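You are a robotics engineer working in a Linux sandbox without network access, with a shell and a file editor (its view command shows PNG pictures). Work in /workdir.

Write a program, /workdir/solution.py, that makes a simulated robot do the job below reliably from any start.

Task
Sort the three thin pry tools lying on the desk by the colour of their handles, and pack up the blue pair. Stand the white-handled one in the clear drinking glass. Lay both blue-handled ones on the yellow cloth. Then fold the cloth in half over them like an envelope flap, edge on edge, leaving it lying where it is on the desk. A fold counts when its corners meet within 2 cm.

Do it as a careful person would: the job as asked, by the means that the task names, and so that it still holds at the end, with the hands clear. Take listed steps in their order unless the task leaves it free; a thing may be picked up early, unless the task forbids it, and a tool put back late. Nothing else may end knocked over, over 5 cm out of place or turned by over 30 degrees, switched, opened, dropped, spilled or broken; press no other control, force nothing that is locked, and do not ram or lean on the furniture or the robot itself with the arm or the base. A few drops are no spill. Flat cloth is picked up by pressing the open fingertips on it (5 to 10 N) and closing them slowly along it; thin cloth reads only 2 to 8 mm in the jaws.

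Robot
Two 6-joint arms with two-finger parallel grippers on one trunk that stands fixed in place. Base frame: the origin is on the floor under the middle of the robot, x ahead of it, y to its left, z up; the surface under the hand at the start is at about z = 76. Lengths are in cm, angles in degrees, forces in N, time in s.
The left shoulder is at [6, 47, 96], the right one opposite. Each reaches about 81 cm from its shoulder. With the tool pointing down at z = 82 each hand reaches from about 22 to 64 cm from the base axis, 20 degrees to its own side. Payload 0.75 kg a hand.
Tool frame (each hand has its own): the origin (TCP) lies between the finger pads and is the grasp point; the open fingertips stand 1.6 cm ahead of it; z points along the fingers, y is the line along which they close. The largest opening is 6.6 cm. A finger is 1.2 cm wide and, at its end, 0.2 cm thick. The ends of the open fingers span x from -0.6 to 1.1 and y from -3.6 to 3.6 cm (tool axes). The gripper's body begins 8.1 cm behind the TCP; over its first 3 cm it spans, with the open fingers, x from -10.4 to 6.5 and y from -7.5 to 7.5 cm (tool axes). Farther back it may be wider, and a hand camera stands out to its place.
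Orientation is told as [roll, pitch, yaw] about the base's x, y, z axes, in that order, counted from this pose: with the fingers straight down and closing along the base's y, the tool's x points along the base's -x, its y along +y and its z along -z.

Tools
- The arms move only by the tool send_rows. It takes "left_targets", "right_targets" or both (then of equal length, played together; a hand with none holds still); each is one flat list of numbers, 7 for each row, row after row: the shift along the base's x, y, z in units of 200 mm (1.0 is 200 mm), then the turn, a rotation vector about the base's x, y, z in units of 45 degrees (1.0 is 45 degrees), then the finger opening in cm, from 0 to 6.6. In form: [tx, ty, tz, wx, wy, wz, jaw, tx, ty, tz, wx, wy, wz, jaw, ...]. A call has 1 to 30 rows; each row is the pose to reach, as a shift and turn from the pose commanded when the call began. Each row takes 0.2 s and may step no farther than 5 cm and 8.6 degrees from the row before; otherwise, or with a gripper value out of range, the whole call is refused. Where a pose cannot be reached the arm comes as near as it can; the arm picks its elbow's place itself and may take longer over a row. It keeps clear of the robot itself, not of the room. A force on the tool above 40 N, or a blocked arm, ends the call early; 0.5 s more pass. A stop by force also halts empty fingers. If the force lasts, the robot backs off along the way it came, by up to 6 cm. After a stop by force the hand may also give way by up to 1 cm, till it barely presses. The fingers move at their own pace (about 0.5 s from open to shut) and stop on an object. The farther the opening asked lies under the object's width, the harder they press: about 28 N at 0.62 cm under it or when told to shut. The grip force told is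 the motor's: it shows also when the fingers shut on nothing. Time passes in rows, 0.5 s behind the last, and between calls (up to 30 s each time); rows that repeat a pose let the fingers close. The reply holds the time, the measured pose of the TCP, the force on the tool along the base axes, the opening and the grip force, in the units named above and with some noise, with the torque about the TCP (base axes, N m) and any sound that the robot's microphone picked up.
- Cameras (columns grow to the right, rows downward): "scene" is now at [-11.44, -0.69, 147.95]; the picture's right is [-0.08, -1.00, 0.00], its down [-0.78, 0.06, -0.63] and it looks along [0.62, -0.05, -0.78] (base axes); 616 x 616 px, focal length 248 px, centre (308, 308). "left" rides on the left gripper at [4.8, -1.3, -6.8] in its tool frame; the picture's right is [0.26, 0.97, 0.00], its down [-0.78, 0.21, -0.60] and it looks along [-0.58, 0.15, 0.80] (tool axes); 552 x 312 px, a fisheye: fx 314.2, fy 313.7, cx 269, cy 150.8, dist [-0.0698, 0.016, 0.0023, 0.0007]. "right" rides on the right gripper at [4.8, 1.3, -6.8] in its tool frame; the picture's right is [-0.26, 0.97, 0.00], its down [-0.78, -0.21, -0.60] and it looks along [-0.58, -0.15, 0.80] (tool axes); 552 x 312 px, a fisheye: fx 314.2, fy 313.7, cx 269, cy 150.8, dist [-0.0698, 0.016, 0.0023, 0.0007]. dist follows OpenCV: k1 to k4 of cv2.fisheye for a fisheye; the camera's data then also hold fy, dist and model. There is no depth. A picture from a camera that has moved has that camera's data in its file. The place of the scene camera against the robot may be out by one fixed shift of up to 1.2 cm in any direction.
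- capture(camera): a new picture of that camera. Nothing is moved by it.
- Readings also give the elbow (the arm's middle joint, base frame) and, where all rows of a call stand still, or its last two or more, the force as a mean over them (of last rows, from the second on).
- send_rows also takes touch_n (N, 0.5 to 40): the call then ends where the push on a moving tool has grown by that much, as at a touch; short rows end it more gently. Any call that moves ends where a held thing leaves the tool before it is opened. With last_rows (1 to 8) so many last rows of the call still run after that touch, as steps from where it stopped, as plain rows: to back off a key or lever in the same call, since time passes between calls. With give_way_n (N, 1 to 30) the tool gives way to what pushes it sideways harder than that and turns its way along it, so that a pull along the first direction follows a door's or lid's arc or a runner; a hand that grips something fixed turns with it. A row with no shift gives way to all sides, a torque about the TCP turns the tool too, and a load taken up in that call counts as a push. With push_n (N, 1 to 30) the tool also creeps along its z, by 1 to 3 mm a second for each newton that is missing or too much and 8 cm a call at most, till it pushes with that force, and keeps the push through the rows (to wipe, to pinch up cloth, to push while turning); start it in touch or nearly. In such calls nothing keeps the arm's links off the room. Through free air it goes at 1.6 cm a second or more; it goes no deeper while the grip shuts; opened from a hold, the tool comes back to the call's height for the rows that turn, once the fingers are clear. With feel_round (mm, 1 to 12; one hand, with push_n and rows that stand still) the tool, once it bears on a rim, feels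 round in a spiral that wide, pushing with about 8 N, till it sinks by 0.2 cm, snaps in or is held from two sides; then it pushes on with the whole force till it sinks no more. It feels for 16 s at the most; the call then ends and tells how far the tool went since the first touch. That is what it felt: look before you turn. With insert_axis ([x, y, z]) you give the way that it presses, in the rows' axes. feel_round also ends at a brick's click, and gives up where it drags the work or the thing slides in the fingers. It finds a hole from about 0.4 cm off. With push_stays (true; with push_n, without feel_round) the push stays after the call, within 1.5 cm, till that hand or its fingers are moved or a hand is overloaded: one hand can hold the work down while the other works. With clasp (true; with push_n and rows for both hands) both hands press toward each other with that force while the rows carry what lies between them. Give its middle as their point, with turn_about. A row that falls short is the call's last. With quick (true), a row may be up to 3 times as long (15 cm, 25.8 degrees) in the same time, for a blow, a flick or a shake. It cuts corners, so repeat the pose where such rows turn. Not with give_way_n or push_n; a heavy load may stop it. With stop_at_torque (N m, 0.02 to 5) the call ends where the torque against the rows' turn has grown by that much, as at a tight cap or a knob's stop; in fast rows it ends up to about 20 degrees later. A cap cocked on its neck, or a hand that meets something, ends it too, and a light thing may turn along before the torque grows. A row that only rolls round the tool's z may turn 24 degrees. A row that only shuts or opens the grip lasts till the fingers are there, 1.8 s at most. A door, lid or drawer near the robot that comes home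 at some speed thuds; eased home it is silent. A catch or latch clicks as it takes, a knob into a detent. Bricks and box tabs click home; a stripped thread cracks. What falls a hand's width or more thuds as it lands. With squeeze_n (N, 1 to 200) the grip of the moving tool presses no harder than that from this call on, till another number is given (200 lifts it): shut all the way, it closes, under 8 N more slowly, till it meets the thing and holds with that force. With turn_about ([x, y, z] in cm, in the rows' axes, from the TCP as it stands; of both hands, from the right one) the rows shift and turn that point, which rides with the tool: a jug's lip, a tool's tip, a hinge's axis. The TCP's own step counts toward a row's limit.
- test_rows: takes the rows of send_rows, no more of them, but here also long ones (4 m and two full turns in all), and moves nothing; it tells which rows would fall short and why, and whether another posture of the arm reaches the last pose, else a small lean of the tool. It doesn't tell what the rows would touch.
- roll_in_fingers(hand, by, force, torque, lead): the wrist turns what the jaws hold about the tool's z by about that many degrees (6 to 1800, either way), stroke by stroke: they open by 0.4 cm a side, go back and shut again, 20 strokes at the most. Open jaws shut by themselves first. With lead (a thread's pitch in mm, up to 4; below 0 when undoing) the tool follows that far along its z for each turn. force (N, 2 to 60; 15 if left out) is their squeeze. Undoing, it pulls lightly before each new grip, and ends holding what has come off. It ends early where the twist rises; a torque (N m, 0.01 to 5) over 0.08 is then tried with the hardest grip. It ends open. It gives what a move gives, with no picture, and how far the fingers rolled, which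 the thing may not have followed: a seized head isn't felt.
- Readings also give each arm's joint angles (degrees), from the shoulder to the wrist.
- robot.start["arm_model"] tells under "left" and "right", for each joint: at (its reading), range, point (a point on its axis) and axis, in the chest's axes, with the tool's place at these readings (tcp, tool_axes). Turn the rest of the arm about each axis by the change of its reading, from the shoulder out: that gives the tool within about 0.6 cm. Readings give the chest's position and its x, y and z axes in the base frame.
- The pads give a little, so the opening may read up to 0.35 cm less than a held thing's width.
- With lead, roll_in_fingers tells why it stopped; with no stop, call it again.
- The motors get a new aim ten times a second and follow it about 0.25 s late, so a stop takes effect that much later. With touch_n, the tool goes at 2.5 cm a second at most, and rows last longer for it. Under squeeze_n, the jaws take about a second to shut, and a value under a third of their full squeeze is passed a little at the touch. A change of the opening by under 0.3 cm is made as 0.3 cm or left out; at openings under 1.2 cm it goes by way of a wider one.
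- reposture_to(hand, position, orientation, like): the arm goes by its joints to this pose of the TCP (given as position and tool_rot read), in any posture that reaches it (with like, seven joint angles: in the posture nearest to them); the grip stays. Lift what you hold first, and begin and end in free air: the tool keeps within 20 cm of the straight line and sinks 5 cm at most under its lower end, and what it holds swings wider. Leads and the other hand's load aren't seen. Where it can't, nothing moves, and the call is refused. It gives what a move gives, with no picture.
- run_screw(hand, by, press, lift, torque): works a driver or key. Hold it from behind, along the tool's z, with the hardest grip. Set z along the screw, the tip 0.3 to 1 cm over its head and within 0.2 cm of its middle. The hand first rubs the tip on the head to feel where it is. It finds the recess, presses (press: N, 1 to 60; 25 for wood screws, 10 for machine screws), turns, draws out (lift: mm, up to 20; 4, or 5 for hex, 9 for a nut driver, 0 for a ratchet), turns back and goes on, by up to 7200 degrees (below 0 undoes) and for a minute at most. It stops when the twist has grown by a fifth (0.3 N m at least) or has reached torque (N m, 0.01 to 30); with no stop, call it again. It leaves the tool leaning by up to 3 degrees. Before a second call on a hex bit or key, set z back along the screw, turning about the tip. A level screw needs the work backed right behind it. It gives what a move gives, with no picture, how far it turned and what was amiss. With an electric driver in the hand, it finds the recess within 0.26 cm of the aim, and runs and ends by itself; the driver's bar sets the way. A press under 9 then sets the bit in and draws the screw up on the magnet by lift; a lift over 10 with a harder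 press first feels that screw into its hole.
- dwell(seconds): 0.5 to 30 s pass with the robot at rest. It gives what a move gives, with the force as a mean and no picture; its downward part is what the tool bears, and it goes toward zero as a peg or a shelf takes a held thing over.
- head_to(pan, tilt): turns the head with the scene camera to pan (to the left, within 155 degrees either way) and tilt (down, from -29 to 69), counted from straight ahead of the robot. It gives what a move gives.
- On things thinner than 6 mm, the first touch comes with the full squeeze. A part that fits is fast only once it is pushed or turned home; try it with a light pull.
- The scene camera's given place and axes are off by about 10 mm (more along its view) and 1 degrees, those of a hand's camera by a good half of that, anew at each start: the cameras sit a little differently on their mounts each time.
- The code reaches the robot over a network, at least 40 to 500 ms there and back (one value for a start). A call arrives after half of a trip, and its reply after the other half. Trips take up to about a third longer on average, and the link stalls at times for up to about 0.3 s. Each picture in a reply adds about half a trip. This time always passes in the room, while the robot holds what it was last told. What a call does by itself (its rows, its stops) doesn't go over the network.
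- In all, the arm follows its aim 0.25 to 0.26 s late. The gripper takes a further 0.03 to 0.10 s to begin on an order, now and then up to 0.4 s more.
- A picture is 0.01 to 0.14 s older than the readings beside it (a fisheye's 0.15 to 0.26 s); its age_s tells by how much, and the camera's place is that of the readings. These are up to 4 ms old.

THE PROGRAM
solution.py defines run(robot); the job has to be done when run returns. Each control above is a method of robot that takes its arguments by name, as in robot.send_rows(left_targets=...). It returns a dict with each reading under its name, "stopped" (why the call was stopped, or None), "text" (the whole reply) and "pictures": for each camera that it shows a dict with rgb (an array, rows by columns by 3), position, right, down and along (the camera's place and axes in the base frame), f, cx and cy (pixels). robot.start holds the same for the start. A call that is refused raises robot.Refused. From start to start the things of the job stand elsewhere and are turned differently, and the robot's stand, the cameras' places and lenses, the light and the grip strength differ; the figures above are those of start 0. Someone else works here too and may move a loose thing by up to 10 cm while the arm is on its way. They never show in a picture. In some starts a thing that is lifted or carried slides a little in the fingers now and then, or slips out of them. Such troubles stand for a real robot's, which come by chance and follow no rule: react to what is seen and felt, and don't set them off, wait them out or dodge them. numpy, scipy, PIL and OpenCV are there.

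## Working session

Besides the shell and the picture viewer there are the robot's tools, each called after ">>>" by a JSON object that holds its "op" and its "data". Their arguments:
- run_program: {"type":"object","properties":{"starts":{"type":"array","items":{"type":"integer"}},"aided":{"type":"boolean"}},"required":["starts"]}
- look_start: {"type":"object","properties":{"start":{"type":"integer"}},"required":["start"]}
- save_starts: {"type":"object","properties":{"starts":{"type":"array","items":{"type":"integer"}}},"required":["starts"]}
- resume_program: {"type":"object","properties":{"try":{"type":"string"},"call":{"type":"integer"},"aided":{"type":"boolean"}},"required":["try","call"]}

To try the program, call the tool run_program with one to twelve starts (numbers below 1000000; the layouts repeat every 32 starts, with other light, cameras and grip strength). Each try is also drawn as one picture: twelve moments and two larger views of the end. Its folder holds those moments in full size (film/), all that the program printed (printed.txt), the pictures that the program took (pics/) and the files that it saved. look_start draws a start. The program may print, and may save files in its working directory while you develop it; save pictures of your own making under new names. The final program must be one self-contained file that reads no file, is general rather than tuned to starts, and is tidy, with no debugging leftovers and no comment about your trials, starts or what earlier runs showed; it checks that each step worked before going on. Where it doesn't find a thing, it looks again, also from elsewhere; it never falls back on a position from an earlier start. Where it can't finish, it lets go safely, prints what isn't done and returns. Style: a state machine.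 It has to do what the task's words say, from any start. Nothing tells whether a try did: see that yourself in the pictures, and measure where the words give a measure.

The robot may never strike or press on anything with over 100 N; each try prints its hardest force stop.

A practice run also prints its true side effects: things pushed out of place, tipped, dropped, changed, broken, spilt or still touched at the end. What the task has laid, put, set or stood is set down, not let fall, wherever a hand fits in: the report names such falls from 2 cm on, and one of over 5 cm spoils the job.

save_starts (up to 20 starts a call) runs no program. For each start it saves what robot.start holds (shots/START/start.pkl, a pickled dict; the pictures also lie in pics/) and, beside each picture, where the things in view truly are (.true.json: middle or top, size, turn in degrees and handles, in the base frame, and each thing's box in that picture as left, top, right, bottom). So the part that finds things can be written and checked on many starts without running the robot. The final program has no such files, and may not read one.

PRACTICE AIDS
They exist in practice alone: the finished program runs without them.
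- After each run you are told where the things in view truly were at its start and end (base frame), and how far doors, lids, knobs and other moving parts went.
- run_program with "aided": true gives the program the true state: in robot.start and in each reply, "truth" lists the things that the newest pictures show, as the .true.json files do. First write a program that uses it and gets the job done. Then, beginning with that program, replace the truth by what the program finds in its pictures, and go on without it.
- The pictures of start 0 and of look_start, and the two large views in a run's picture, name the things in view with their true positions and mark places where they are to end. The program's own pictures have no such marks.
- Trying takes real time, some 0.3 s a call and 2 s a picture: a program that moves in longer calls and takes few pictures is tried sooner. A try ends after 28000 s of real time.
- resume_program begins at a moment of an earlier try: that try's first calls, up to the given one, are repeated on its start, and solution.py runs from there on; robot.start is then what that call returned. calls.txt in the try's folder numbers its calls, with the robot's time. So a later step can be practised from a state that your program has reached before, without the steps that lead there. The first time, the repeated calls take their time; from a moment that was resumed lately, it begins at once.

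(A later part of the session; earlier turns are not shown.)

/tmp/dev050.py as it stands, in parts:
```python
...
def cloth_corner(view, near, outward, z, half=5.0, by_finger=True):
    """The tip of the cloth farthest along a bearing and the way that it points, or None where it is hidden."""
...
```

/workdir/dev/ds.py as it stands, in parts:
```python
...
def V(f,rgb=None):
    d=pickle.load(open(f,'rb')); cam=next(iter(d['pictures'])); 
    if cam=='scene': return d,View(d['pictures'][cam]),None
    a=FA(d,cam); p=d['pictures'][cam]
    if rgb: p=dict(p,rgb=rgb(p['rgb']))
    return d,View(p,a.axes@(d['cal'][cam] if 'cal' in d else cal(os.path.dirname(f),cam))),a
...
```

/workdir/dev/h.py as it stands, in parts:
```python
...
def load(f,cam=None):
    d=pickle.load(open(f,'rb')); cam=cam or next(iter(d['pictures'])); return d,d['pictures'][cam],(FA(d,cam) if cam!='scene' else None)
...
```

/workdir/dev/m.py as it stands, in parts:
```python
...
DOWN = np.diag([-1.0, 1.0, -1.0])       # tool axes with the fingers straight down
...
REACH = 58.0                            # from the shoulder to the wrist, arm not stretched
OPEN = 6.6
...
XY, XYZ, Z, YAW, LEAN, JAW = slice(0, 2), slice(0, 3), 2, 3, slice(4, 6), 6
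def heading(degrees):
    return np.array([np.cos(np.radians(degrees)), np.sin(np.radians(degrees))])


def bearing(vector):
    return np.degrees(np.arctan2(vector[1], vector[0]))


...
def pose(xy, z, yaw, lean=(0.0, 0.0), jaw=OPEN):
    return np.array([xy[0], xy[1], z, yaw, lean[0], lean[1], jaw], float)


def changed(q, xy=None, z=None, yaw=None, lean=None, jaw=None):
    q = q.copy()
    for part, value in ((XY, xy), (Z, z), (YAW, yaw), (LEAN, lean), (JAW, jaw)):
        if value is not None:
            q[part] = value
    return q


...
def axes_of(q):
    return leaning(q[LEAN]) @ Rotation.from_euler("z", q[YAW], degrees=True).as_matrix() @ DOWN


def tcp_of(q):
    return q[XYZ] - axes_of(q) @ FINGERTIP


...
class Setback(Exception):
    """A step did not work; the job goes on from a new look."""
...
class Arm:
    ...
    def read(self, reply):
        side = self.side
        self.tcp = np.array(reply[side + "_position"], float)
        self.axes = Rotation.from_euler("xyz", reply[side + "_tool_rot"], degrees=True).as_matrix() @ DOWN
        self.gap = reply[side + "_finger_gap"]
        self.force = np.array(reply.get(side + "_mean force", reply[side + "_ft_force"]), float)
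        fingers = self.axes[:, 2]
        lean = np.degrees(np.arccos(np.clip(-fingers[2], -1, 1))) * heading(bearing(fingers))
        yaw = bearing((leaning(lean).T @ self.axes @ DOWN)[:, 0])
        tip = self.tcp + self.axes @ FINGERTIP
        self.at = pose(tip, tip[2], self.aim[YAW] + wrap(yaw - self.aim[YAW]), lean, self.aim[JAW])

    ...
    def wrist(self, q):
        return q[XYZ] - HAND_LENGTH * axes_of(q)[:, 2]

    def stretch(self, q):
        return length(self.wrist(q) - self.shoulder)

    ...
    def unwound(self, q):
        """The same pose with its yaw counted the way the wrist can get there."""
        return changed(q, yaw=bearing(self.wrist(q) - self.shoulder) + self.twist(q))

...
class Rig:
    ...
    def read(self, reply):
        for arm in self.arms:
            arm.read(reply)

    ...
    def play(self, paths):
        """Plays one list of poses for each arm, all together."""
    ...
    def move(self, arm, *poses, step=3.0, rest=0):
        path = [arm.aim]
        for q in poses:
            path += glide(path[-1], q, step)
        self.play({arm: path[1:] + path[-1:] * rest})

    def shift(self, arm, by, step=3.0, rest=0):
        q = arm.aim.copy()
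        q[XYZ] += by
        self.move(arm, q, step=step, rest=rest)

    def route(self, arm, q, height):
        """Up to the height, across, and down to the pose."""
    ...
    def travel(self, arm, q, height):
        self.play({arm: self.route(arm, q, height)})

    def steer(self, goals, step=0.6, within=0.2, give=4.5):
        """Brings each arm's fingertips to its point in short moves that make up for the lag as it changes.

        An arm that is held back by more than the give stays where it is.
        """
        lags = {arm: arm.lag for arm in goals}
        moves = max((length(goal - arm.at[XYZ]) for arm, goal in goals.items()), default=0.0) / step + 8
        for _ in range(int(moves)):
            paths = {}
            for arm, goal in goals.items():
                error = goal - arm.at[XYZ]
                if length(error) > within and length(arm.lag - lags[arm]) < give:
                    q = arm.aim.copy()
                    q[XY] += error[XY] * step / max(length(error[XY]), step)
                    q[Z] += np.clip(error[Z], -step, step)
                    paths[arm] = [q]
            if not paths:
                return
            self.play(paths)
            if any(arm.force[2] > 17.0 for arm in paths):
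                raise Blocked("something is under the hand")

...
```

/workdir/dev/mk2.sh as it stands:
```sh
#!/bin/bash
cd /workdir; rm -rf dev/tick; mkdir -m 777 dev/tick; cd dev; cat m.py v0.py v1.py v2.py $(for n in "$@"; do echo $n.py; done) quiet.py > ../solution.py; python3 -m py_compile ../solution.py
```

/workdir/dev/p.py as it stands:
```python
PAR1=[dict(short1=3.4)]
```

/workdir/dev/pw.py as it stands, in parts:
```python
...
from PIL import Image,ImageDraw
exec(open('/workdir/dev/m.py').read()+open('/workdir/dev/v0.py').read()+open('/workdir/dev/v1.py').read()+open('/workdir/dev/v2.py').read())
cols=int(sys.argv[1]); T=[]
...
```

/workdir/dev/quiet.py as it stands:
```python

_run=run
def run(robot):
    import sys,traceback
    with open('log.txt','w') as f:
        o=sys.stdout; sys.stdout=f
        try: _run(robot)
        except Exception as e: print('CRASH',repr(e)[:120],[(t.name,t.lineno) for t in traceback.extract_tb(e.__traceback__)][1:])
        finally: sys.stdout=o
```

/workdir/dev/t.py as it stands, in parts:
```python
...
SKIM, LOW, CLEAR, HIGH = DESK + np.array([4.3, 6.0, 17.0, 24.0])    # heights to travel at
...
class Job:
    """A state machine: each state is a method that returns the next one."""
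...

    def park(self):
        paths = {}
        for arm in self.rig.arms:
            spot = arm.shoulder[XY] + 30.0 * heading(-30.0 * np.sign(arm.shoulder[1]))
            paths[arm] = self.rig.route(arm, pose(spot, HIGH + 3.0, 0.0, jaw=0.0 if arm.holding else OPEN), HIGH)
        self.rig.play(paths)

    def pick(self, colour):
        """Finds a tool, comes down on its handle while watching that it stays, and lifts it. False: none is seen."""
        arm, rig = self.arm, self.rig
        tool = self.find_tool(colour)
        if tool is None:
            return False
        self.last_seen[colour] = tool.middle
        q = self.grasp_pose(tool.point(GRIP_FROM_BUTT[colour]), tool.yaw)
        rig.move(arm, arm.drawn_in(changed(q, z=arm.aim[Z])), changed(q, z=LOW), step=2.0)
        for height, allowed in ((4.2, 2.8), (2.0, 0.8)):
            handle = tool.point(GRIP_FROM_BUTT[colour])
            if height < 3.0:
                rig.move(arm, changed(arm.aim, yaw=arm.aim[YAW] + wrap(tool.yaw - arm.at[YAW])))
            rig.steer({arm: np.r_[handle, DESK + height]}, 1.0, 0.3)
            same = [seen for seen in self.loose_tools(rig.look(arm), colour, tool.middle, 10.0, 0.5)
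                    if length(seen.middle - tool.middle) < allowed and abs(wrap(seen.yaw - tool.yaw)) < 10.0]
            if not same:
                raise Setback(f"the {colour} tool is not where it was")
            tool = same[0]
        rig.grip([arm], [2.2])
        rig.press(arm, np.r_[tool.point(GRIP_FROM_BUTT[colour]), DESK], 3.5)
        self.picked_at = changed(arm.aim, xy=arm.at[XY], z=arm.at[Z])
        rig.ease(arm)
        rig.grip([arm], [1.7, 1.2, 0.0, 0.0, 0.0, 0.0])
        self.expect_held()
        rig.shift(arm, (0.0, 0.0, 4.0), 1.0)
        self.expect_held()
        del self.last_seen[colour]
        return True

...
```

```bash
cd /workdir; cp dev/m.py dev/m_053.py.bak; python3 - <<'E'
p='/workdir/dev/m.py'; s=open(p).read()
s=s.replace('''        self.gap = reply[side + "_finger_gap"]
''','''        self.gap = reply[side + "_finger_gap"]
        self.joints = reply[side + "_joint angles"]
''')
s=s.replace('''    def steer(self, goals''','''    def bend(self, arm, q):
        """Takes a straight arm to the pose by its joints, since rows could lock its elbow."""
        angles = Rotation.from_matrix(axes_of(q) @ DOWN).as_euler("xyz", degrees=True)
        reply = self.robot.reposture_to(hand=arm.side, position=tcp_of(q).tolist(), orientation=angles.tolist(),
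                                        like=[*arm.joints[:3], 90.0, *arm.joints[4:]])
        arm.aim = changed(q, jaw=arm.aim[JAW])
        self.read(reply)
        if reply["stopped"]:
            arm.aim = arm.at.copy()
            raise Setback(reply["stopped"])

    def steer(self, goals''')
open(p,'w').write(s)
p='/workdir/dev/t.py'; s=open(p).read()
old=s[s.index("            paths[arm] = self.rig.route(arm, pose(spot, HIGH + 3.0"):s.index("        self.rig.play(paths)\n\n    def pick(")]
s=s.replace(old,'''            parked = arm.unwound(pose(spot, HIGH + 3.0, 0.0, jaw=0.0 if arm.holding else OPEN))
            if arm.stretch(arm.aim) > REACH + 1.0:
                self.rig.bend(arm, parked)
            paths[arm] = self.rig.route(arm, parked, HIGH)
''')
open(p,'w').write(s)
E
cat > dev/e16.py <<'E'

def run(robot):
    np.set_printoptions(precision=1, suppress=True)
    job=Job(robot); rig=job.rig; L=rig.arms[0]
    print(L.stretch(L.aim),L.joints)
    b=rig.bend
    def bend(a,q): b(a,q); print('bent',a.at,a.joints,a.force)
    rig.bend=bend
    job.park(); print(L.at,L.joints)
    rig.shift(L,(0,0,3.)); print(L.at)
    job.park(); print(L.at)
E
bash dev/mk2.sh t e16; echo ok
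```

```text
ok
```

>>> {"op": "run_program", "data": {"starts": [747,619], "aided": true}}

```text
start 747: the program ran to its end; ended at 5 s after 2 calls; force stops 0; side effects: none; picture: runs/069_start747/film.png
truly, at the start (base frame, cm): pry tool middle [59.6, -32.7, 76.4], turned -135.0 degrees; beaker top [64.9, -51.4, 77.2], turned 140.0 degrees; pry tool middle [56.0, -36.2, 76.4], turned -135.0 degrees; microfibre cloth middle [44.5, -61.9, 76.3], its own corners [[44.8, -38.2, 76.3], [21.8, -61.0, 76.4], [44.1, -84.4, 76.5], [67.0, -61.7, 76.7]], 100% lying open; pry tool middle [52.5, -39.8, 76.4], turned -135.0 degrees; right desk area top [44.6, -61.8, 76.0], turned -135.0 degrees
truly, at the end (base frame, cm): pry tool middle [59.6, -32.7, 76.4], turned -135.0 degrees; beaker top [64.9, -51.4, 77.2], turned 140.0 degrees; pry tool middle [56.0, -36.2, 76.4], turned -135.0 degrees; microfibre cloth middle [44.5, -61.9, 76.3], its own corners [[44.8, -38.2, 76.3], [21.8, -61.0, 76.4], [44.1, -84.4, 76.5], [67.0, -61.7, 76.7]], 100% lying open; pry tool middle [52.5, -39.8, 76.4], turned -135.0 degrees; right desk area top [44.6, -61.8, 76.0], turned -135.0 degrees

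start 619: the program ran to its end; ended at 6 s after 4 calls; force stops 0; side effects: none; picture: runs/069_start619/film.png
truly, at the start (base frame, cm): pry tool middle [59.6, -32.7, 76.4], turned -135.0 degrees; beaker top [64.8, -51.4, 77.2], turned 140.0 degrees; pry tool middle [56.0, -36.2, 76.4], turned -135.0 degrees; microfibre cloth middle [44.5, -61.9, 76.3], its own corners [[44.8, -38.3, 76.3], [21.8, -61.0, 76.4], [44.1, -84.4, 76.5], [67.0, -61.7, 76.7]], 100% lying open; pry tool middle [52.5, -39.8, 76.4], turned -135.0 degrees; right desk area top [44.5, -61.8, 76.0], turned -135.0 degrees
truly, at the end (base frame, cm): pry tool middle [59.6, -32.7, 76.4], turned -135.0 degrees; beaker top [64.8, -51.4, 77.2], turned 140.0 degrees; pry tool middle [56.0, -36.2, 76.4], turned -135.0 degrees; microfibre cloth middle [44.5, -61.9, 76.3], its own corners [[44.8, -38.3, 76.3], [21.8, -61.0, 76.4], [44.1, -84.4, 76.5], [67.0, -61.7, 76.7]], 100% lying open; pry tool middle [52.5, -39.8, 76.4], turned -135.0 degrees; right desk area top [44.5, -61.8, 76.0], turned -135.0 degrees
```

```bash
cd /workdir; cat runs/069_start*/log.txt; cat runs/069_start747/calls.txt
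```

```text
60.37904488915246 [66.7, 55.4, 0.0, 20.4, 0.0, 105.1, 66.6]
bent [ 32.1  31.8 102.2   0.2  -1.6   0.9   6.6] [30.1, -9.3, 0.0, 104.6, 0.0, 86.5, 30.2] [13.1 -8.9  5.9]
[ 32.1  31.9 102.2   0.2  -1.6   0.9   6.6] [30.1, -9.3, 0.0, 104.7, 0.0, 86.5, 30.2]
[ 32.   32.  104.6   0.2  -2.    1.2   6.6]
[ 32.1  32.  102.4   0.1  -1.4   0.8   6.6]
60.56115564368087 [66.9, 63.2, 0.0, 8.9, 0.0, 110.8, 66.8]
bent [ 48.   17.1 105.    0.2  -1.1   0.7   6.6] [35.4, 53.4, 0.0, 1.0, 0.1, 126.9, 35.6] [-19.   11.4 -21.1]
CRASH Setback('stopped in row 5 (left hand): the arm was blocked; the commanded pose is now the measured one') [('run', 1318), ('park', 1114), ('play', 194)]
1 2.8 s reposture_to
2 5.1 s send_rows
```

```bash
cd /workdir; cat > dev/e16.py <<'E'

def run(robot):
    np.set_printoptions(precision=1, suppress=True)
    job=Job(robot); rig=job.rig; L=rig.arms[0]
    def show(t,r): rig.read(r); print(t,L.at,L.joints,round(L.stretch(L.at),2),[l for l in r['text'].split('\n') if not l.startswith(('left_','right_','chest','time','head','right j'))])
    P=[32.,32.,104.6]
    for i,(pos,like) in enumerate([(P,[30.,-9.,0.,104.,0.,86.,30.]),(P,[30.,-9.,0.,104.,0.,86.,30.]),(P,None),([28.,0.,98.],None),(P,None)]):
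        try: show(i,robot.reposture_to(hand='left',position=pos,orientation=[0.,0.,0.],**({'like':like} if like else {})))
        except robot.Refused as e: print(i,'refused',e)
        show('dwell',robot.dwell(seconds=1.0))
        if L.joints[3]>30: break
E
bash dev/mk2.sh t e16; echo ok
```

```text
ok
```

>>> {"op": "run_program", "data": {"starts": [747], "aided": true}}

```text
start 747: the program ran to its end; ended at 18 s after 10 calls; force stops 0; side effects: none; picture: runs/070_start747/film.png
truly, at the start (base frame, cm): pry tool middle [59.6, -32.7, 76.4], turned -135.0 degrees; beaker top [64.9, -51.4, 77.2], turned 140.0 degrees; pry tool middle [56.0, -36.2, 76.4], turned -135.0 degrees; microfibre cloth middle [44.5, -61.9, 76.3], its own corners [[44.8, -38.2, 76.3], [21.8, -61.0, 76.4], [44.1, -84.4, 76.5], [67.0, -61.7, 76.7]], 100% lying open; pry tool middle [52.5, -39.8, 76.4], turned -135.0 degrees; right desk area top [44.6, -61.8, 76.0], turned -135.0 degrees
truly, at the end (base frame, cm): pry tool middle [59.6, -32.7, 76.4], turned -135.0 degrees; beaker top [64.9, -51.4, 77.2], turned 140.0 degrees; pry tool middle [56.0, -36.2, 76.4], turned -135.0 degrees; microfibre cloth middle [44.5, -61.9, 76.3], its own corners [[44.8, -38.2, 76.3], [21.8, -61.0, 76.4], [44.1, -84.4, 76.5], [67.0, -61.7, 76.7]], 100% lying open; pry tool middle [52.5, -39.8, 76.4], turned -135.0 degrees; right desk area top [44.6, -61.8, 76.0], turned -135.0 degrees
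```

```bash
cd /workdir; cat runs/070_start*/log.txt; cat runs/070_start747/calls.txt
```

```text
0 [ 48.1  17.2 104.9   0.2  -1.2   0.8   6.6] [35.2, 53.5, 0.0, 1.0, 0.1, 126.9, 35.4] 60.39 []
dwell [ 48.1  17.2 104.9   0.2  -1.2   0.8   6.6] [35.2, 53.4, 0.0, 1.1, 0.1, 126.9, 35.4] 60.38 []
1 [ 48.1  17.2 104.9   0.2  -1.2   0.8   6.6] [35.2, 53.4, 0.0, 1.1, 0.1, 126.9, 35.4] 60.39 []
dwell [ 48.1  17.3 105.    0.2  -1.2   0.8   6.6] [35.2, 53.3, 0.0, 1.2, 0.1, 126.9, 35.4] 60.41 []
2 [ 48.1  17.3 105.    0.2  -1.2   0.7   6.6] [35.2, 53.3, 0.0, 1.2, 0.1, 126.9, 35.4] 60.4 []
dwell [ 48.1  17.3 105.1   0.2  -1.1   0.7   6.6] [35.2, 53.3, 0.0, 1.2, 0.1, 126.9, 35.4] 60.38 []
3 [ 41.4   9.2 103.   -0.1  -2.5   2.6   6.6] [46.9, 55.2, 0.0, 1.9, 0.1, 126.6, 46.9] 60.38 []
dwell [ 41.4   9.1 103.   -0.1  -2.5   2.6   6.6] [46.9, 55.2, 0.0, 1.8, 0.1, 126.6, 46.9] 60.38 []
4 [ 47.7  16.5 104.1   0.2  -2.    1.4   6.6] [36.1, 54.4, 0.0, 1.1, 0.1, 127.0, 36.3] 60.38 []
dwell [ 47.7  16.5 104.2   0.2  -2.    1.4   6.6] [36.1, 54.3, 0.0, 1.1, 0.1, 127.0, 36.3] 60.39 []
1 2.8 s reposture_to
2 4.6 s dwell
3 5.6 s reposture_to
4 7.4 s dwell
5 8.4 s reposture_to
6 10.2 s dwell
7 12.2 s reposture_to
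8 14.0 s dwell
9 16.0 s reposture_to
10 17.8 s dwell
```

```bash
cd /workdir; python3 - <<'E'
p='/workdir/dev/m.py'; s=open('/workdir/dev/m_053.py.bak').read()
s=s.replace('''    def steer(self, goals''','''    def bend(self, arm):
        """Curls the hand of a straight arm toward the shoulder, so that the elbow gives the right way."""
        inward = heading(bearing(arm.shoulder - arm.wrist(arm.aim)))
        curled = changed(arm.aim, lean=CURL * inward)
        curled[XYZ] += arm.wrist(arm.aim) - arm.wrist(curled)
        with contextlib.suppress(OutOfReach):
            self.move(arm, curled)
        self.shift(arm, (*6.0 * inward, 0.0))

    def steer(self, goals''')
open(p,'w').write(s)
p='/workdir/dev/t.py'; s=open(p).read()
old=s[s.index("            spot = arm.shoulder[XY] + 30.0 * heading(-30.0"):s.index("        self.rig.play(paths)\n\n    def pick(")]
s=s.replace(old,'''            if arm.stretch(arm.aim) > REACH + 2.0:
                self.rig.bend(arm)
            spot = arm.shoulder[XY] + 30.0 * heading(-30.0 * np.sign(arm.shoulder[1]))
            paths[arm] = self.rig.route(arm, pose(spot, HIGH + 3.0, 0.0, jaw=0.0 if arm.holding else OPEN), HIGH)
''')
open(p,'w').write(s)
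E
cat > dev/e16.py <<'E'
CURL=25.0
def run(robot):
    np.set_printoptions(precision=1, suppress=True)
    job=Job(robot); rig=job.rig; L=rig.arms[0]
    rd=rig.read
    def read(r): rd(r); print(L.at,r['left_joint angles'],round(L.stretch(L.at),2),r['stopped'],[q for q in r if 'reach' in q])
    rig.read=read
    for i in range(3):
        try: job.park(); break
        except Setback as e: print('SB')
E
bash dev/mk2.sh t e16; echo ok
```

```text
ok
```

>>> {"op": "run_program", "data": {"starts": [747,587], "aided": true}}

```text
start 747: the program ran to its end; ended at 6 s after 3 calls; force stops 0; side effects: none; picture: runs/071_start747/film.png
truly, at the start (base frame, cm): pry tool middle [59.6, -32.7, 76.4], turned -135.0 degrees; beaker top [64.9, -51.4, 77.2], turned 140.0 degrees; pry tool middle [56.0, -36.2, 76.4], turned -135.0 degrees; microfibre cloth middle [44.5, -61.9, 76.3], its own corners [[44.8, -38.2, 76.3], [21.8, -61.0, 76.4], [44.1, -84.4, 76.5], [67.0, -61.7, 76.7]], 100% lying open; pry tool middle [52.5, -39.8, 76.4], turned -135.0 degrees; right desk area top [44.6, -61.8, 76.0], turned -135.0 degrees
truly, at the end (base frame, cm): pry tool middle [59.6, -32.7, 76.4], turned -135.0 degrees; beaker top [64.9, -51.4, 77.2], turned 140.0 degrees; pry tool middle [56.0, -36.2, 76.4], turned -135.0 degrees; microfibre cloth middle [44.5, -61.9, 76.3], its own corners [[44.8, -38.2, 76.3], [21.8, -61.0, 76.4], [44.1, -84.4, 76.5], [67.0, -61.7, 76.7]], 100% lying open; pry tool middle [52.5, -39.8, 76.4], turned -135.0 degrees; right desk area top [44.6, -61.8, 76.0], turned -135.0 degrees

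start 587: the program ran to its end; ended at 7 s after 3 calls; force stops 0; side effects: none; picture: runs/071_start587/film.png
truly, at the start (base frame, cm): pry tool middle [59.6, -32.7, 76.4], turned -135.0 degrees; beaker top [64.8, -51.4, 77.2], turned 140.0 degrees; pry tool middle [56.0, -36.2, 76.4], turned -135.0 degrees; microfibre cloth middle [44.5, -61.9, 76.3], its own corners [[44.8, -38.3, 76.3], [21.8, -61.0, 76.4], [44.1, -84.4, 76.5], [67.0, -61.7, 76.7]], 100% lying open; pry tool middle [52.5, -39.8, 76.4], turned -135.0 degrees; right desk area top [44.5, -61.8, 76.0], turned -135.0 degrees; rinsing glass middle [64.8, -51.4, 80.6], turned 140.0 degrees
truly, at the end (base frame, cm): pry tool middle [59.6, -32.7, 76.4], turned -135.0 degrees; beaker top [64.8, -51.4, 77.2], turned 140.0 degrees; pry tool middle [56.0, -36.2, 76.4], turned -135.0 degrees; microfibre cloth middle [44.5, -61.9, 76.3], its own corners [[44.8, -38.3, 76.3], [21.8, -61.0, 76.4], [44.1, -84.4, 76.5], [67.0, -61.7, 76.7]], 100% lying open; pry tool middle [52.5, -39.8, 76.4], turned -135.0 degrees; right desk area top [44.5, -61.8, 76.0], turned -135.0 degrees
```

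```bash
cd /workdir; tail -n 20 runs/071_start*/log.txt
```

```text
==> runs/071_start587/log.txt <==
[27.5 -3.4 94.1 -0.1 -2.8  6.3  6.6] [66.8, 59.3, 0.0, 12.7, 0.1, 114.9, 66.8] 60.6 None ['left hand out of reach, approached as far as the arm can']
[25.1  2.2 93.7 -0.  -3.2  7.3  6.6] [66.9, 34.2, 0.0, 60.5, 0.1, 93.3, 66.8] 55.11 None []
[ 32.3  31.8 104.   -0.2  -0.6  -0.4   6.6] [29.6, -10.3, 0.0, 102.3, 0.7, 88.4, 29.3] 42.44 None []

==> runs/071_start747/log.txt <==
[25.6  1.  92.6 -0.1 -8.8 20.4  6.6] [66.9, 59.2, 0.0, 18.4, 0.2, 124.5, 66.9] 60.5 None ['left hand out of reach, approached as far as the arm can']
[23.1  6.6 93.1 -0.  -9.  20.9  6.6] [67.0, 36.0, 0.0, 61.2, 0.2, 105.6, 66.9] 54.96 None []
[ 32.1  31.9 104.6   0.   -0.8  -0.3   6.6] [29.5, -10.5, 0.0, 101.3, 0.7, 89.9, 29.5] 42.84 None []
```

```bash
cd /workdir; python3 - <<'E'
p='/workdir/dev/m.py'; s=open(p).read()
old=s[s.index("        curled = changed(arm.aim, lean=CURL"):s.index("        self.shift(arm, (*6.0 * inward")]
s=s.replace(old,'''        for _ in range(5):
            curled = changed(arm.aim, lean=arm.aim[LEAN] + 6.0 * inward)
            curled[XYZ] += arm.wrist(arm.aim) - arm.wrist(curled)
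            with contextlib.suppress(OutOfReach):
                self.move(arm, curled)
''')
open(p,'w').write(s)
E
cat > dev/e16.py <<'E'
import os
def run(robot):
    np.set_printoptions(precision=1, suppress=True)
    job=Job(robot); rig=job.rig; L=rig.arms[0]
    rd=rig.read
    def read(r): rd(r); print(L.at[:6],r['left_joint angles'][1::2],round(L.stretch(L.at),2),r['stopped'],len([q for q in r if 'reach' in q]))
    rig.read=read
    if L.joints[3]<10 if hasattr(L,'joints') else robot.start['left_joint angles'][3]<10:
        try: os.mkdir('/workdir/dev/tick/x')
        except FileExistsError:
            try: rig.travel(L,pose((32,32),103,0),100)
            except Setback: print('stuck')
    for i in range(3):
        try: job.park(); break
        except Setback as e: print('SB')
E
bash dev/mk2.sh t e16; echo ok
```

```text
ok
```

>>> {"op": "run_program", "data": {"starts": [747,587], "aided": true}}

```text
start 747: the program ran to its end; ended at 10 s after 7 calls; force stops 0; side effects: none; picture: runs/072_start747/film.png
truly, at the start (base frame, cm): pry tool middle [59.6, -32.7, 76.4], turned -135.0 degrees; beaker top [64.9, -51.4, 77.2], turned 140.0 degrees; pry tool middle [56.0, -36.2, 76.4], turned -135.0 degrees; microfibre cloth middle [44.5, -61.9, 76.3], its own corners [[44.8, -38.2, 76.3], [21.8, -61.0, 76.4], [44.1, -84.4, 76.5], [67.0, -61.7, 76.7]], 100% lying open; pry tool middle [52.5, -39.8, 76.4], turned -135.0 degrees; right desk area top [44.6, -61.8, 76.0], turned -135.0 degrees
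truly, at the end (base frame, cm): pry tool middle [59.6, -32.7, 76.4], turned -135.0 degrees; beaker top [64.9, -51.4, 77.2], turned 140.0 degrees; pry tool middle [56.0, -36.2, 76.4], turned -135.0 degrees; microfibre cloth middle [44.5, -61.9, 76.3], its own corners [[44.8, -38.2, 76.3], [21.8, -61.0, 76.4], [44.1, -84.4, 76.5], [67.0, -61.7, 76.7]], 100% lying open; pry tool middle [52.5, -39.8, 76.4], turned -135.0 degrees; right desk area top [44.6, -61.8, 76.0], turned -135.0 degrees

start 587: the program ran to its end; ended at 12 s after 7 calls; force stops 0; side effects: none; picture: runs/072_start587/film.png
truly, at the start (base frame, cm): pry tool middle [59.6, -32.7, 76.4], turned -135.0 degrees; beaker top [64.8, -51.4, 77.2], turned 140.0 degrees; pry tool middle [56.0, -36.2, 76.4], turned -135.0 degrees; microfibre cloth middle [44.5, -61.9, 76.3], its own corners [[44.8, -38.3, 76.3], [21.8, -61.0, 76.4], [44.1, -84.4, 76.5], [67.0, -61.7, 76.7]], 100% lying open; pry tool middle [52.5, -39.8, 76.4], turned -135.0 degrees; right desk area top [44.5, -61.8, 76.0], turned -135.0 degrees; rinsing glass middle [64.8, -51.4, 80.6], turned 140.0 degrees
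truly, at the end (base frame, cm): pry tool middle [59.6, -32.7, 76.4], turned -135.0 degrees; beaker top [64.8, -51.4, 77.2], turned 140.0 degrees; pry tool middle [56.0, -36.2, 76.4], turned -135.0 degrees; microfibre cloth middle [44.5, -61.9, 76.3], its own corners [[44.8, -38.3, 76.3], [21.8, -61.0, 76.4], [44.1, -84.4, 76.5], [67.0, -61.7, 76.7]], 100% lying open; pry tool middle [52.5, -39.8, 76.4], turned -135.0 degrees; right desk area top [44.5, -61.8, 76.0], turned -135.0 degrees
```

>>> {"op": "run_program", "data": {"starts": [747], "aided": true}}

```text
start 747: the program ran to its end; ended at 23 s after 19 calls; force stops 0; side effects: none; picture: runs/073_start747/film.png
truly, at the start (base frame, cm): pry tool middle [59.6, -32.7, 76.4], turned -135.0 degrees; beaker top [64.9, -51.4, 77.2], turned 140.0 degrees; pry tool middle [56.0, -36.2, 76.4], turned -135.0 degrees; microfibre cloth middle [44.5, -61.9, 76.3], its own corners [[44.8, -38.2, 76.3], [21.8, -61.0, 76.4], [44.1, -84.4, 76.5], [67.0, -61.7, 76.7]], 100% lying open; pry tool middle [52.5, -39.8, 76.4], turned -135.0 degrees; right desk area top [44.6, -61.8, 76.0], turned -135.0 degrees
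truly, at the end (base frame, cm): pry tool middle [59.6, -32.7, 76.4], turned -135.0 degrees; beaker top [64.9, -51.4, 77.2], turned 140.0 degrees; pry tool middle [56.0, -36.2, 76.4], turned -135.0 degrees; microfibre cloth middle [44.5, -61.9, 76.3], its own corners [[44.8, -38.2, 76.3], [21.8, -61.0, 76.4], [44.1, -84.4, 76.5], [67.0, -61.7, 76.7]], 100% lying open; pry tool middle [52.5, -39.8, 76.4], turned -135.0 degrees; right desk area top [44.6, -61.8, 76.0], turned -135.0 degrees
```

```bash
cd /workdir; tail -n 24 runs/07[23]_start*/log.txt | cut -c1-150
```

```text
==> runs/072_start587/log.txt <==
[27.6 -3.5 94.2 -0.  -2.6  5.8] [59.0, 13.1, 114.3] 60.59 None 0
[26.6 -1.3 94.1 -0.  -5.2 12. ] [58.1, 15.7, 119.3] 60.56 None 0
[25.9  0.4 94.8 -0.  -7.1 16.5] [58.2, 15.1, 124.7] 60.57 None 0
[25.8  0.8 94.9 -0.1 -7.5 17.6] [57.0, 17.7, 124.4] 60.52 None 1
[25.3  1.9 94.3  0.  -9.  21. ] [55.9, 22.0, 125.0] 60.33 None 1
[22.8  7.7 95.  -0.  -9.2 21.6] [33.3, 62.4, 107.8] 54.68 None 0
[ 32.   32.2 104.9  -0.2  -0.7  -0.6] [-11.2, 101.5, 90.0] 42.76 None 0

==> runs/072_start747/log.txt <==
[27.4 -3.3 91.8 -0.1 -3.7  8.3] [62.8, 10.3, 116.0] 60.6 None 0
[26.6 -1.3 93.  -0.1 -5.7 13.2] [60.5, 13.2, 120.6] 60.61 None 0
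[25.7  0.7 92.8 -0.1 -8.3 19.3] [59.3, 17.7, 124.1] 60.51 None 0
[25.3  1.8 92.6  0.  -9.7 22.5] [58.1, 21.5, 124.9] 60.36 None 1
[25.2  1.9 92.6  0.1 -9.8 22.9] [57.7, 22.2, 125.0] 60.32 None 1
[ 22.6   7.8  93.4  -0.  -10.2  23.8] [35.6, 62.2, 108.0] 54.71 None 0
[ 31.9  32.2 104.9  -0.3  -0.8  -0.3] [-11.1, 101.4, 90.3] 42.84 None 0

==> runs/073_start747/log.txt <==
[ 47.6  17.2 106.8  -0.5  -0.2  -1.1] [51.4, 1.0, 127.1] 60.38 stopped in row 15 (left hand): the arm was blocked; the commanded pose is now the measu
stuck
[ 47.5  17.2 106.7  -0.5  -0.2  -1.1] [51.4, 1.0, 127.1] 60.36 None 1
[ 47.5  17.2 106.7  -0.5  -0.2  -1.1] [51.4, 1.1, 127.1] 60.36 None 1
[ 47.5  17.2 106.7  -0.5  -0.2  -1.1] [51.4, 1.1, 127.1] 60.37 None 1
[ 47.5  17.2 106.7  -0.5  -0.3  -1.1] [51.4, 1.1, 127.1] 60.39 None 1
[ 47.6  17.2 106.7  -0.5  -0.3  -1.1] [51.4, 1.2, 127.1] 60.39 None 1
[ 47.6  17.2 106.7  -0.5  -0.3  -1. ] [51.4, 1.2, 127.0] 60.41 None 1
SB
[ 47.6  17.2 106.7  -0.5  -0.3  -1. ] [51.4, 1.2, 127.0] 60.4 None 1
[ 47.5  17.2 106.7  -0.5  -0.3  -1. ] [51.4, 1.2, 127.0] 60.38 None 1
[ 47.5  17.2 106.7  -0.5  -0.3  -1. ] [51.4, 1.3, 127.0] 60.38 None 1
[ 47.5  17.1 106.7  -0.5  -0.3  -1. ] [51.4, 1.3, 127.0] 60.38 None 1
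[ 47.5  17.1 106.7  -0.5  -0.3  -1. ] [51.4, 1.3, 127.0] 60.38 None 1
[ 47.5  17.1 106.6  -0.5  -0.3  -1. ] [51.4, 1.3, 127.0] 60.37 None 1
SB
[ 47.5  17.1 106.6  -0.5  -0.3  -1. ] [51.4, 1.3, 127.0] 60.38 None 1
[ 47.5  17.1 106.6  -0.5  -0.3  -1. ] [51.4, 1.3, 127.0] 60.37 None 1
[ 47.5  17.1 106.6  -0.5  -0.3  -1. ] [51.4, 1.3, 127.0] 60.37 None 1
[ 47.5  17.1 106.6  -0.5  -0.3  -1. ] [51.4, 1.3, 127.0] 60.38 None 1
[ 47.5  17.1 106.6  -0.5  -0.3  -1. ] [51.4, 1.3, 127.0] 60.37 None 1
[ 47.5  17.1 106.6  -0.5  -0.3  -1. ] [51.4, 1.3, 127.0] 60.37 None 1
SB
```

```bash
cd /workdir; python3 - <<'E'
p='/workdir/dev/t.py'; s=open(p).read()
old=s[s.index("    def park(self):"):s.index("    def pick(self, colour):")]
s=s.replace(old,'''    def park(self):
        for arm in self.rig.arms:
            spot = arm.shoulder[XY] + 30.0 * heading(-30.0 * np.sign(arm.shoulder[1]))
            with contextlib.suppress(OutOfReach):
                if arm.stretch(arm.aim) > REACH + 2.0:
                    self.rig.bend(arm)
                self.rig.travel(arm, pose(spot, HIGH + 3.0, 0.0, jaw=0.0 if arm.holding else OPEN), HIGH)

''')
open(p,'w').write(s)
E
cat dev/ds.py; cat dev/v2.py; ls runs/066_start587 | tr '\n' ' '
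```

```text
"data set of hand views with the true flat tools"
import os,sys; os.chdir('/workdir'); exec(open('dev/h.py').read())
def V(f,rgb=None):
    d=pickle.load(open(f,'rb')); cam=next(iter(d['pictures'])); 
    if cam=='scene': return d,View(d['pictures'][cam]),None
    a=FA(d,cam); p=d['pictures'][cam]
    if rgb: p=dict(p,rgb=rgb(p['rgb']))
    return d,View(p,a.axes@(d['cal'][cam] if 'cal' in d else cal(os.path.dirname(f),cam))),a
def white_home(f):
    st=int(f.split('start')[1].split('/')[0])%32
    return (np.array([59.4,-32.6]),-45.) if st in(11,18) else (np.array([30.3,24.-5*(st==25)]),0.)
def shown(v,a,m,yaw):
    s=Plan(v,m,(7.2,0.8),76.35,0.2,yaw); return s.seen.all() and dark(s.blur(s.rgb,0.3)).mean()<0.02
if __name__=='__main__':
    out=[]
    for f in sorted(glob.glob('runs/*/cap_*_left.pkl')+glob.glob('runs/*/cap_*_right.pkl')):
        try: d,v,a=V(f)
        except Exception as e: continue
        m,yaw=white_home(f); T=[t for t in d.get('truth') or [] if t['name']=='pry tool']
        if T and yaw<0: pass
        w=[t for t in T if length(np.array(t['centre'][:2])-m)<0.7]
        if w and shown(v,a,m,yaw): out.append(f)
    json.dump(out,open('dev/white.json','w')); print(len(out),len({f.split('/')[1].split('start')[1] for f in out}))


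def find_cloth(view, desk):
    """The corners of the largest solid yellow patch on the desk, counterclockwise, or None."""
    plan = Plan(view, (40.0, 0.0), (60.0, 110.0), desk + CLOTH_THICKNESS, 0.25)
    patch = ndimage.binary_fill_holes(yellow(plan.rgb) & plan.seen)
    disc = cv2.getStructuringElement(cv2.MORPH_ELLIPSE, (plan.cells(2.5) | 1,) * 2)
    parts, count = ndimage.label(cv2.morphologyEx(patch.astype(np.uint8), cv2.MORPH_OPEN, disc))
    best = (None, 0.0)
    for label in range(1, count + 1):
        points = plan.xy[parts == label].astype(np.float32)
        box = cv2.minAreaRect(points)
        area = len(points) * plan.cell ** 2
        solid = area / max(np.prod(box[1]), 1.0)
        if area > 250.0 and solid > 0.75 and max(box[1]) < 45.0 and area * solid ** 4 > best[1]:
            best = (cv2.boxPoints(box).astype(float), area * solid ** 4)
    return best[0]


def is_square(corners):
    sides = np.linalg.norm(np.roll(corners, 1, axis=0) - corners, axis=1)
    return sides.min() > 0.88 * sides.max()


def trailing_corner(view, middle, ahead, size, desk):
    """The corner of a part-folded cloth that still points out beyond the fold, or None."""
    plan = Plan(view, middle, 0.75 * size, desk + CLOTH_THICKNESS, 0.2, ahead)
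    parts, _ = ndimage.label(ndimage.binary_opening(yellow(plan.rgb) & plan.seen, iterations=2))
    near_half = parts[np.abs(plan.across) < size / 4][:, np.abs(plan.along + size / 4) < size / 4]
    if not near_half.any():
        return None
    cloth = parts == 1 + np.argmax(np.bincount(near_half.ravel())[1:])
    rows = np.flatnonzero(cloth.sum(axis=1) > plan.cells(size / 4))
    if len(rows) < plan.cells(size / 2):
        return None
    far = len(plan.along) - 1 - np.argmax(cloth[rows, ::-1], axis=1)
    tip = int(np.median(np.flatnonzero(far == far.max())))
    if far[tip] - np.percentile(far, 30) < plan.cells(2.5) or min(tip, len(rows) - tip) < plan.cells(3.0):
        return None
    return plan.xy[rows[tip], far[tip]]


def is_folded(view, size, desk):
    """Whether the cloth shows as a plain rectangle of half its size, with no tool and no loose edge on it."""
    corners = find_cloth(view, desk)
    if corners is None:
        return False
    short, long = sorted(np.diff(corners[:3], axis=0), key=length)
    plan = Plan(view, corners.mean(axis=0), (length(long) / 2 - 2.5, length(short) / 2 - 2.5),
                desk + CLOTH_THICKNESS, 0.2, bearing(long))
    shade = ndimage.gaussian_filter(plan.rgb[..., :2].mean(axis=2), (1, 3))
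    crease = np.percentile(1.0 - shade / ndimage.grey_closing(shade, size=(plan.cells(1.8), 1)), 99)
    return (abs(length(short) / size - 0.5) < 0.09 and length(long) > 0.9 * size
            and yellow(plan.rgb).mean() > 0.995 and crease < 0.065)


def cloth_corner(view, near, outward, z, half=5.0, by_finger=True):
    """The tip of the cloth farthest along a bearing and the way that it points, or None where it is hidden."""
    plan = Plan(view, near, half, z, 0.05, outward)
    cloth = ndimage.binary_opening(yellow(plan.rgb) & plan.seen, iterations=2)
    parts, count = ndimage.label(cloth)
    inner = np.bincount(parts[:, plan.along < 0.0].ravel(), minlength=count + 1)[1:]
    if not count or inner.max() * plan.cell ** 2 < 2.0:
        return None
    rows, columns = np.nonzero(parts == 1 + np.argmax(inner))
    tip = columns >= columns.max() - 2
    point = plan.xy[rows[tip], columns[tip]].mean(axis=0) + 0.15 * heading(outward)
    around = Plan(view, point, 0.4, z, 0.05, outward)
    behind = Plan(view, point - 1.2 * heading(outward), 0.35, z, 0.05, outward)
    if (columns.max() > len(plan.along) - 4 or not around.seen.all() or by_finger and finger(around.rgb).mean() > 0.1
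            or yellow(behind.rgb).mean() < 0.7):
        return None
    body = plan.xy[rows, columns]
    return point, bearing(point - body[np.linalg.norm(body - point, axis=1) < 3.0].mean(axis=0))


def finger(rgb):
    return dark(rgb) & (rgb[..., 1] < 1.25 * rgb[..., 0] + 8.0)
calls.txt cap_00_seecloth_scene.pkl cap_01_seecloth_scene.pkl cap_02_checkcamera_right.pkl cap_03_seecorner_right.pkl cap_04_viewsround_right.pkl cap_05_seeglass_right.pkl cap_06_seeglass_right.pkl cap_07_viewsround_right.pkl cap_08_findtool_right.pkl cap_09_pick_right.pkl cap_10_pick_right.pkl cap_11_seeglass_right.pkl cap_12_steer_scene.pkl cap_13_seeglass_right.pkl cap_14_viewsround_right.pkl cap_15_findtool_right.pkl cap_16_pick_right.pkl cap_17_pick_right.pkl cap_18_layblue_right.pkl cap_19_checkblue_right.pkl cap_20_viewsround_right.pkl cap_21_findtool_right.pkl cap_22_pick_right.pkl cap_23_pick_right.pkl cap_24_layblue_right.pkl cap_25_checkblue_right.pkl cap_26_checkcloth_scene.pkl cap_27_seecorner_right.pkl cap_28_comedownon_right.pkl cap_29_comedownon_right.pkl cap_30_press_right.pkl cap_31_pinched_right.pkl cap_32_report_scene.pkl cap_33_report_scene.pkl cap_34_landflap_right.pkl cap_35_landflap_right.pkl cap_36_landflap_right.pkl cap_37_report_scene.pkl cap_38_report_scene.pkl cap_39_checkcloth_scene.pkl cap_40_seecorner_right.pkl cap_41_comedownon_right.pkl cap_42_comedownon_right.pkl cap_43_press_right.pkl cap_44_pinched_right.pkl cap_45_report_scene.pkl cap_46_report_scene.pkl cap_47_landflap_right.pkl cap_48_landflap_right.pkl cap_49_landflap_right.pkl cap_50_report_scene.pkl cap_51_report_scene.pkl cap_52_checkcloth_scene.pkl cap_53_checkfold_scene.pkl film film.png log.txt pics press.txt printed.txt solution.py 
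```

```bash
cd /workdir; cat dev/h.py | head -31; cat > dev/c20.py <<'E'
exec(open('/workdir/dev/ds.py').read().split("if __name__")[0])
np.set_printoptions(precision=1,suppress=True)
E=np.array([heading(-45),heading(45)])
for run in sorted(glob.glob('runs/066_*'),key=lambda r:int(r.split('start')[1])%32):
    fs=sorted(glob.glob(run+'/cap_*landflap*')); out=[]
    for i,f in enumerate(fs):
        d,v,a=V(f); k=int(f.split('cap_')[1][:2])
        R=sorted(glob.glob(run+'/cap_*report*')); r=min((x for x in R if int(x.split('cap_')[1][:2])>k))
        c=np.array([t for t in pickle.load(open(r,'rb'))['truth'] if 'cloth' in t['name']][0]['own_corners'])
        side=-1 if i<3 else 1; T=c[1 if side<0 else 0,:2]
        fd=cloth_corner(v,T,-45+135*side,76.4,by_finger=False)
        out.append(str(E@(fd[0]-T)) if fd else '-')
    print(int(run.split('start')[1])%32,run[14:],*out)
E
python3 dev/c20.py
```

```text
"harness: loads m.py + v*.py and captures"
import pickle,glob,os,sys,json,time
exec(''.join(open(f'/workdir/dev/{n}.py').read() for n in ('m','v0','v1','v2') if os.path.exists(f'/workdir/dev/{n}.py')))
np.set_printoptions(precision=2, suppress=True, linewidth=200)
class FA:
    def __init__(s,d,side):
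        s.side=side; s.aim=pose((0,0),0,0); Arm.read(s,d)
def load(f,cam=None):
    d=pickle.load(open(f,'rb')); cam=cam or next(iter(d['pictures'])); return d,d['pictures'][cam],(FA(d,cam) if cam!='scene' else None)
def name(f): return f.split('/')[-2].replace('_start',':')+':'+os.path.basename(f)[4:-4]
_cal={}
def cal(run,side):
    if (run,side) not in _cal:
        S=[]
        for f in sorted(glob.glob(f'{run}/cap_*_{side}.pkl')):
            d,p,a=load(f)
            if a.gap>6:
                s=camera_shift(View(p),a)
                if s is not None: S.append(s)
        _cal[run,side]=np.median(S,0) if S else np.zeros(3)
    return _cal[run,side]
def view(f):
    d,p,a=load(f)
    return d,(View(p,a.axes@cal(os.path.dirname(f),a.side)) if a else View(p)),a
def u8(im): return np.ascontiguousarray(np.clip(im,0,255).astype(np.uint8)[...,::-1]) if im.ndim==3 else cv2.cvtColor(np.clip(im,0,255).astype(np.uint8),cv2.COLOR_GRAY2BGR)
def mont(ims,cols,labels=None):
    H=max(i.shape[0] for i in ims); W=max(i.shape[1] for i in ims); out=np.zeros((H*(-(-len(ims)//cols)),W*cols,3),np.uint8)
    for k,i in enumerate(ims):
        y,x=k//cols*H,k%cols*W; out[y:y+i.shape[0],x:x+i.shape[1]]=i
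        if labels: cv2.putText(out,labels[k],(x+2,y+11),0,0.38,(0,0,255),1)
    cv2.imwrite('/workdir/dev/a.png',out)
11 587 [-1.4 -1.1] [-1.2 -0.6] [ 3.9 -1.8] [-0.4 -1. ] [-0.2 -0.4] [-0.   0.1]
11 747
11 683 [-1.  -1.2] [-0.9 -0.6] [ 4.  -0.6] [-0.6 -1.1] [-0.3 -0.6] [-0.1 -0.1]
11 619 [-1.2 -1.5] [-1.1 -0.9] [ 3.3 -0.9] [-0.8 -1.3] [-0.5 -0.7] [-0.2 -0.1]
11 651 [-1.  -1.6] [-1.  -0.8] [-0.9 -0.2] [-0.6 -1.2] [-0.4 -0.7] [-0.1  0. ]
11 715 [-0.6 -1.4] [-0.7 -0.8] [-0.6 -0.2] [-0.5 -1.3] [-0.4 -0.7] [-0.1 -0.1]
18 1106 [-0.6  1.1] [-0.7  0.9] [-0.7  0.7] [1.2 0.1] [1.1 0.3] [0.8 0.3]
18 1138 [-0.9  1.3] [-0.9  1.1] [-0.9  0.9] [0.6 0.3] [0.5 0.4] [0.5 0.4]
18 978 [-0.9  1.1] [-0.9  0.9] [-0.8  0.7] [0.8 0.2] [0.7 0.3] [0.6 0.3]
18 1042 [-0.8  1. ] [-0.8  0.8] [-0.6  0.6] [1.  0.5] [0.9 0.5] [0.6 0.3]
18 1074 [-0.5  1.3] [-0.6  1. ] [-0.5  0.8] [ 0.6 -0.1] [0.5 0.2] [0.4 0.3]
18 1010 [-1.   1.1] [-1.   0.9] [-0.9  0.8] [0.6 0.4] [0.6 0.5] [0.5 0.4]
```

```bash
cd /workdir
sed -i 's/^SECOND_CORNER = .*/SECOND_CORNER = Swing(peak=14.0, lift=3.5, short=1.4, inside=1.8, turn=38.0, bow=9.5, veer=38.0)/' dev/t.py
echo "PAR1=[{}]" > dev/p.py
bash dev/mk2.sh t d p; echo ok
```

```text
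ok
```

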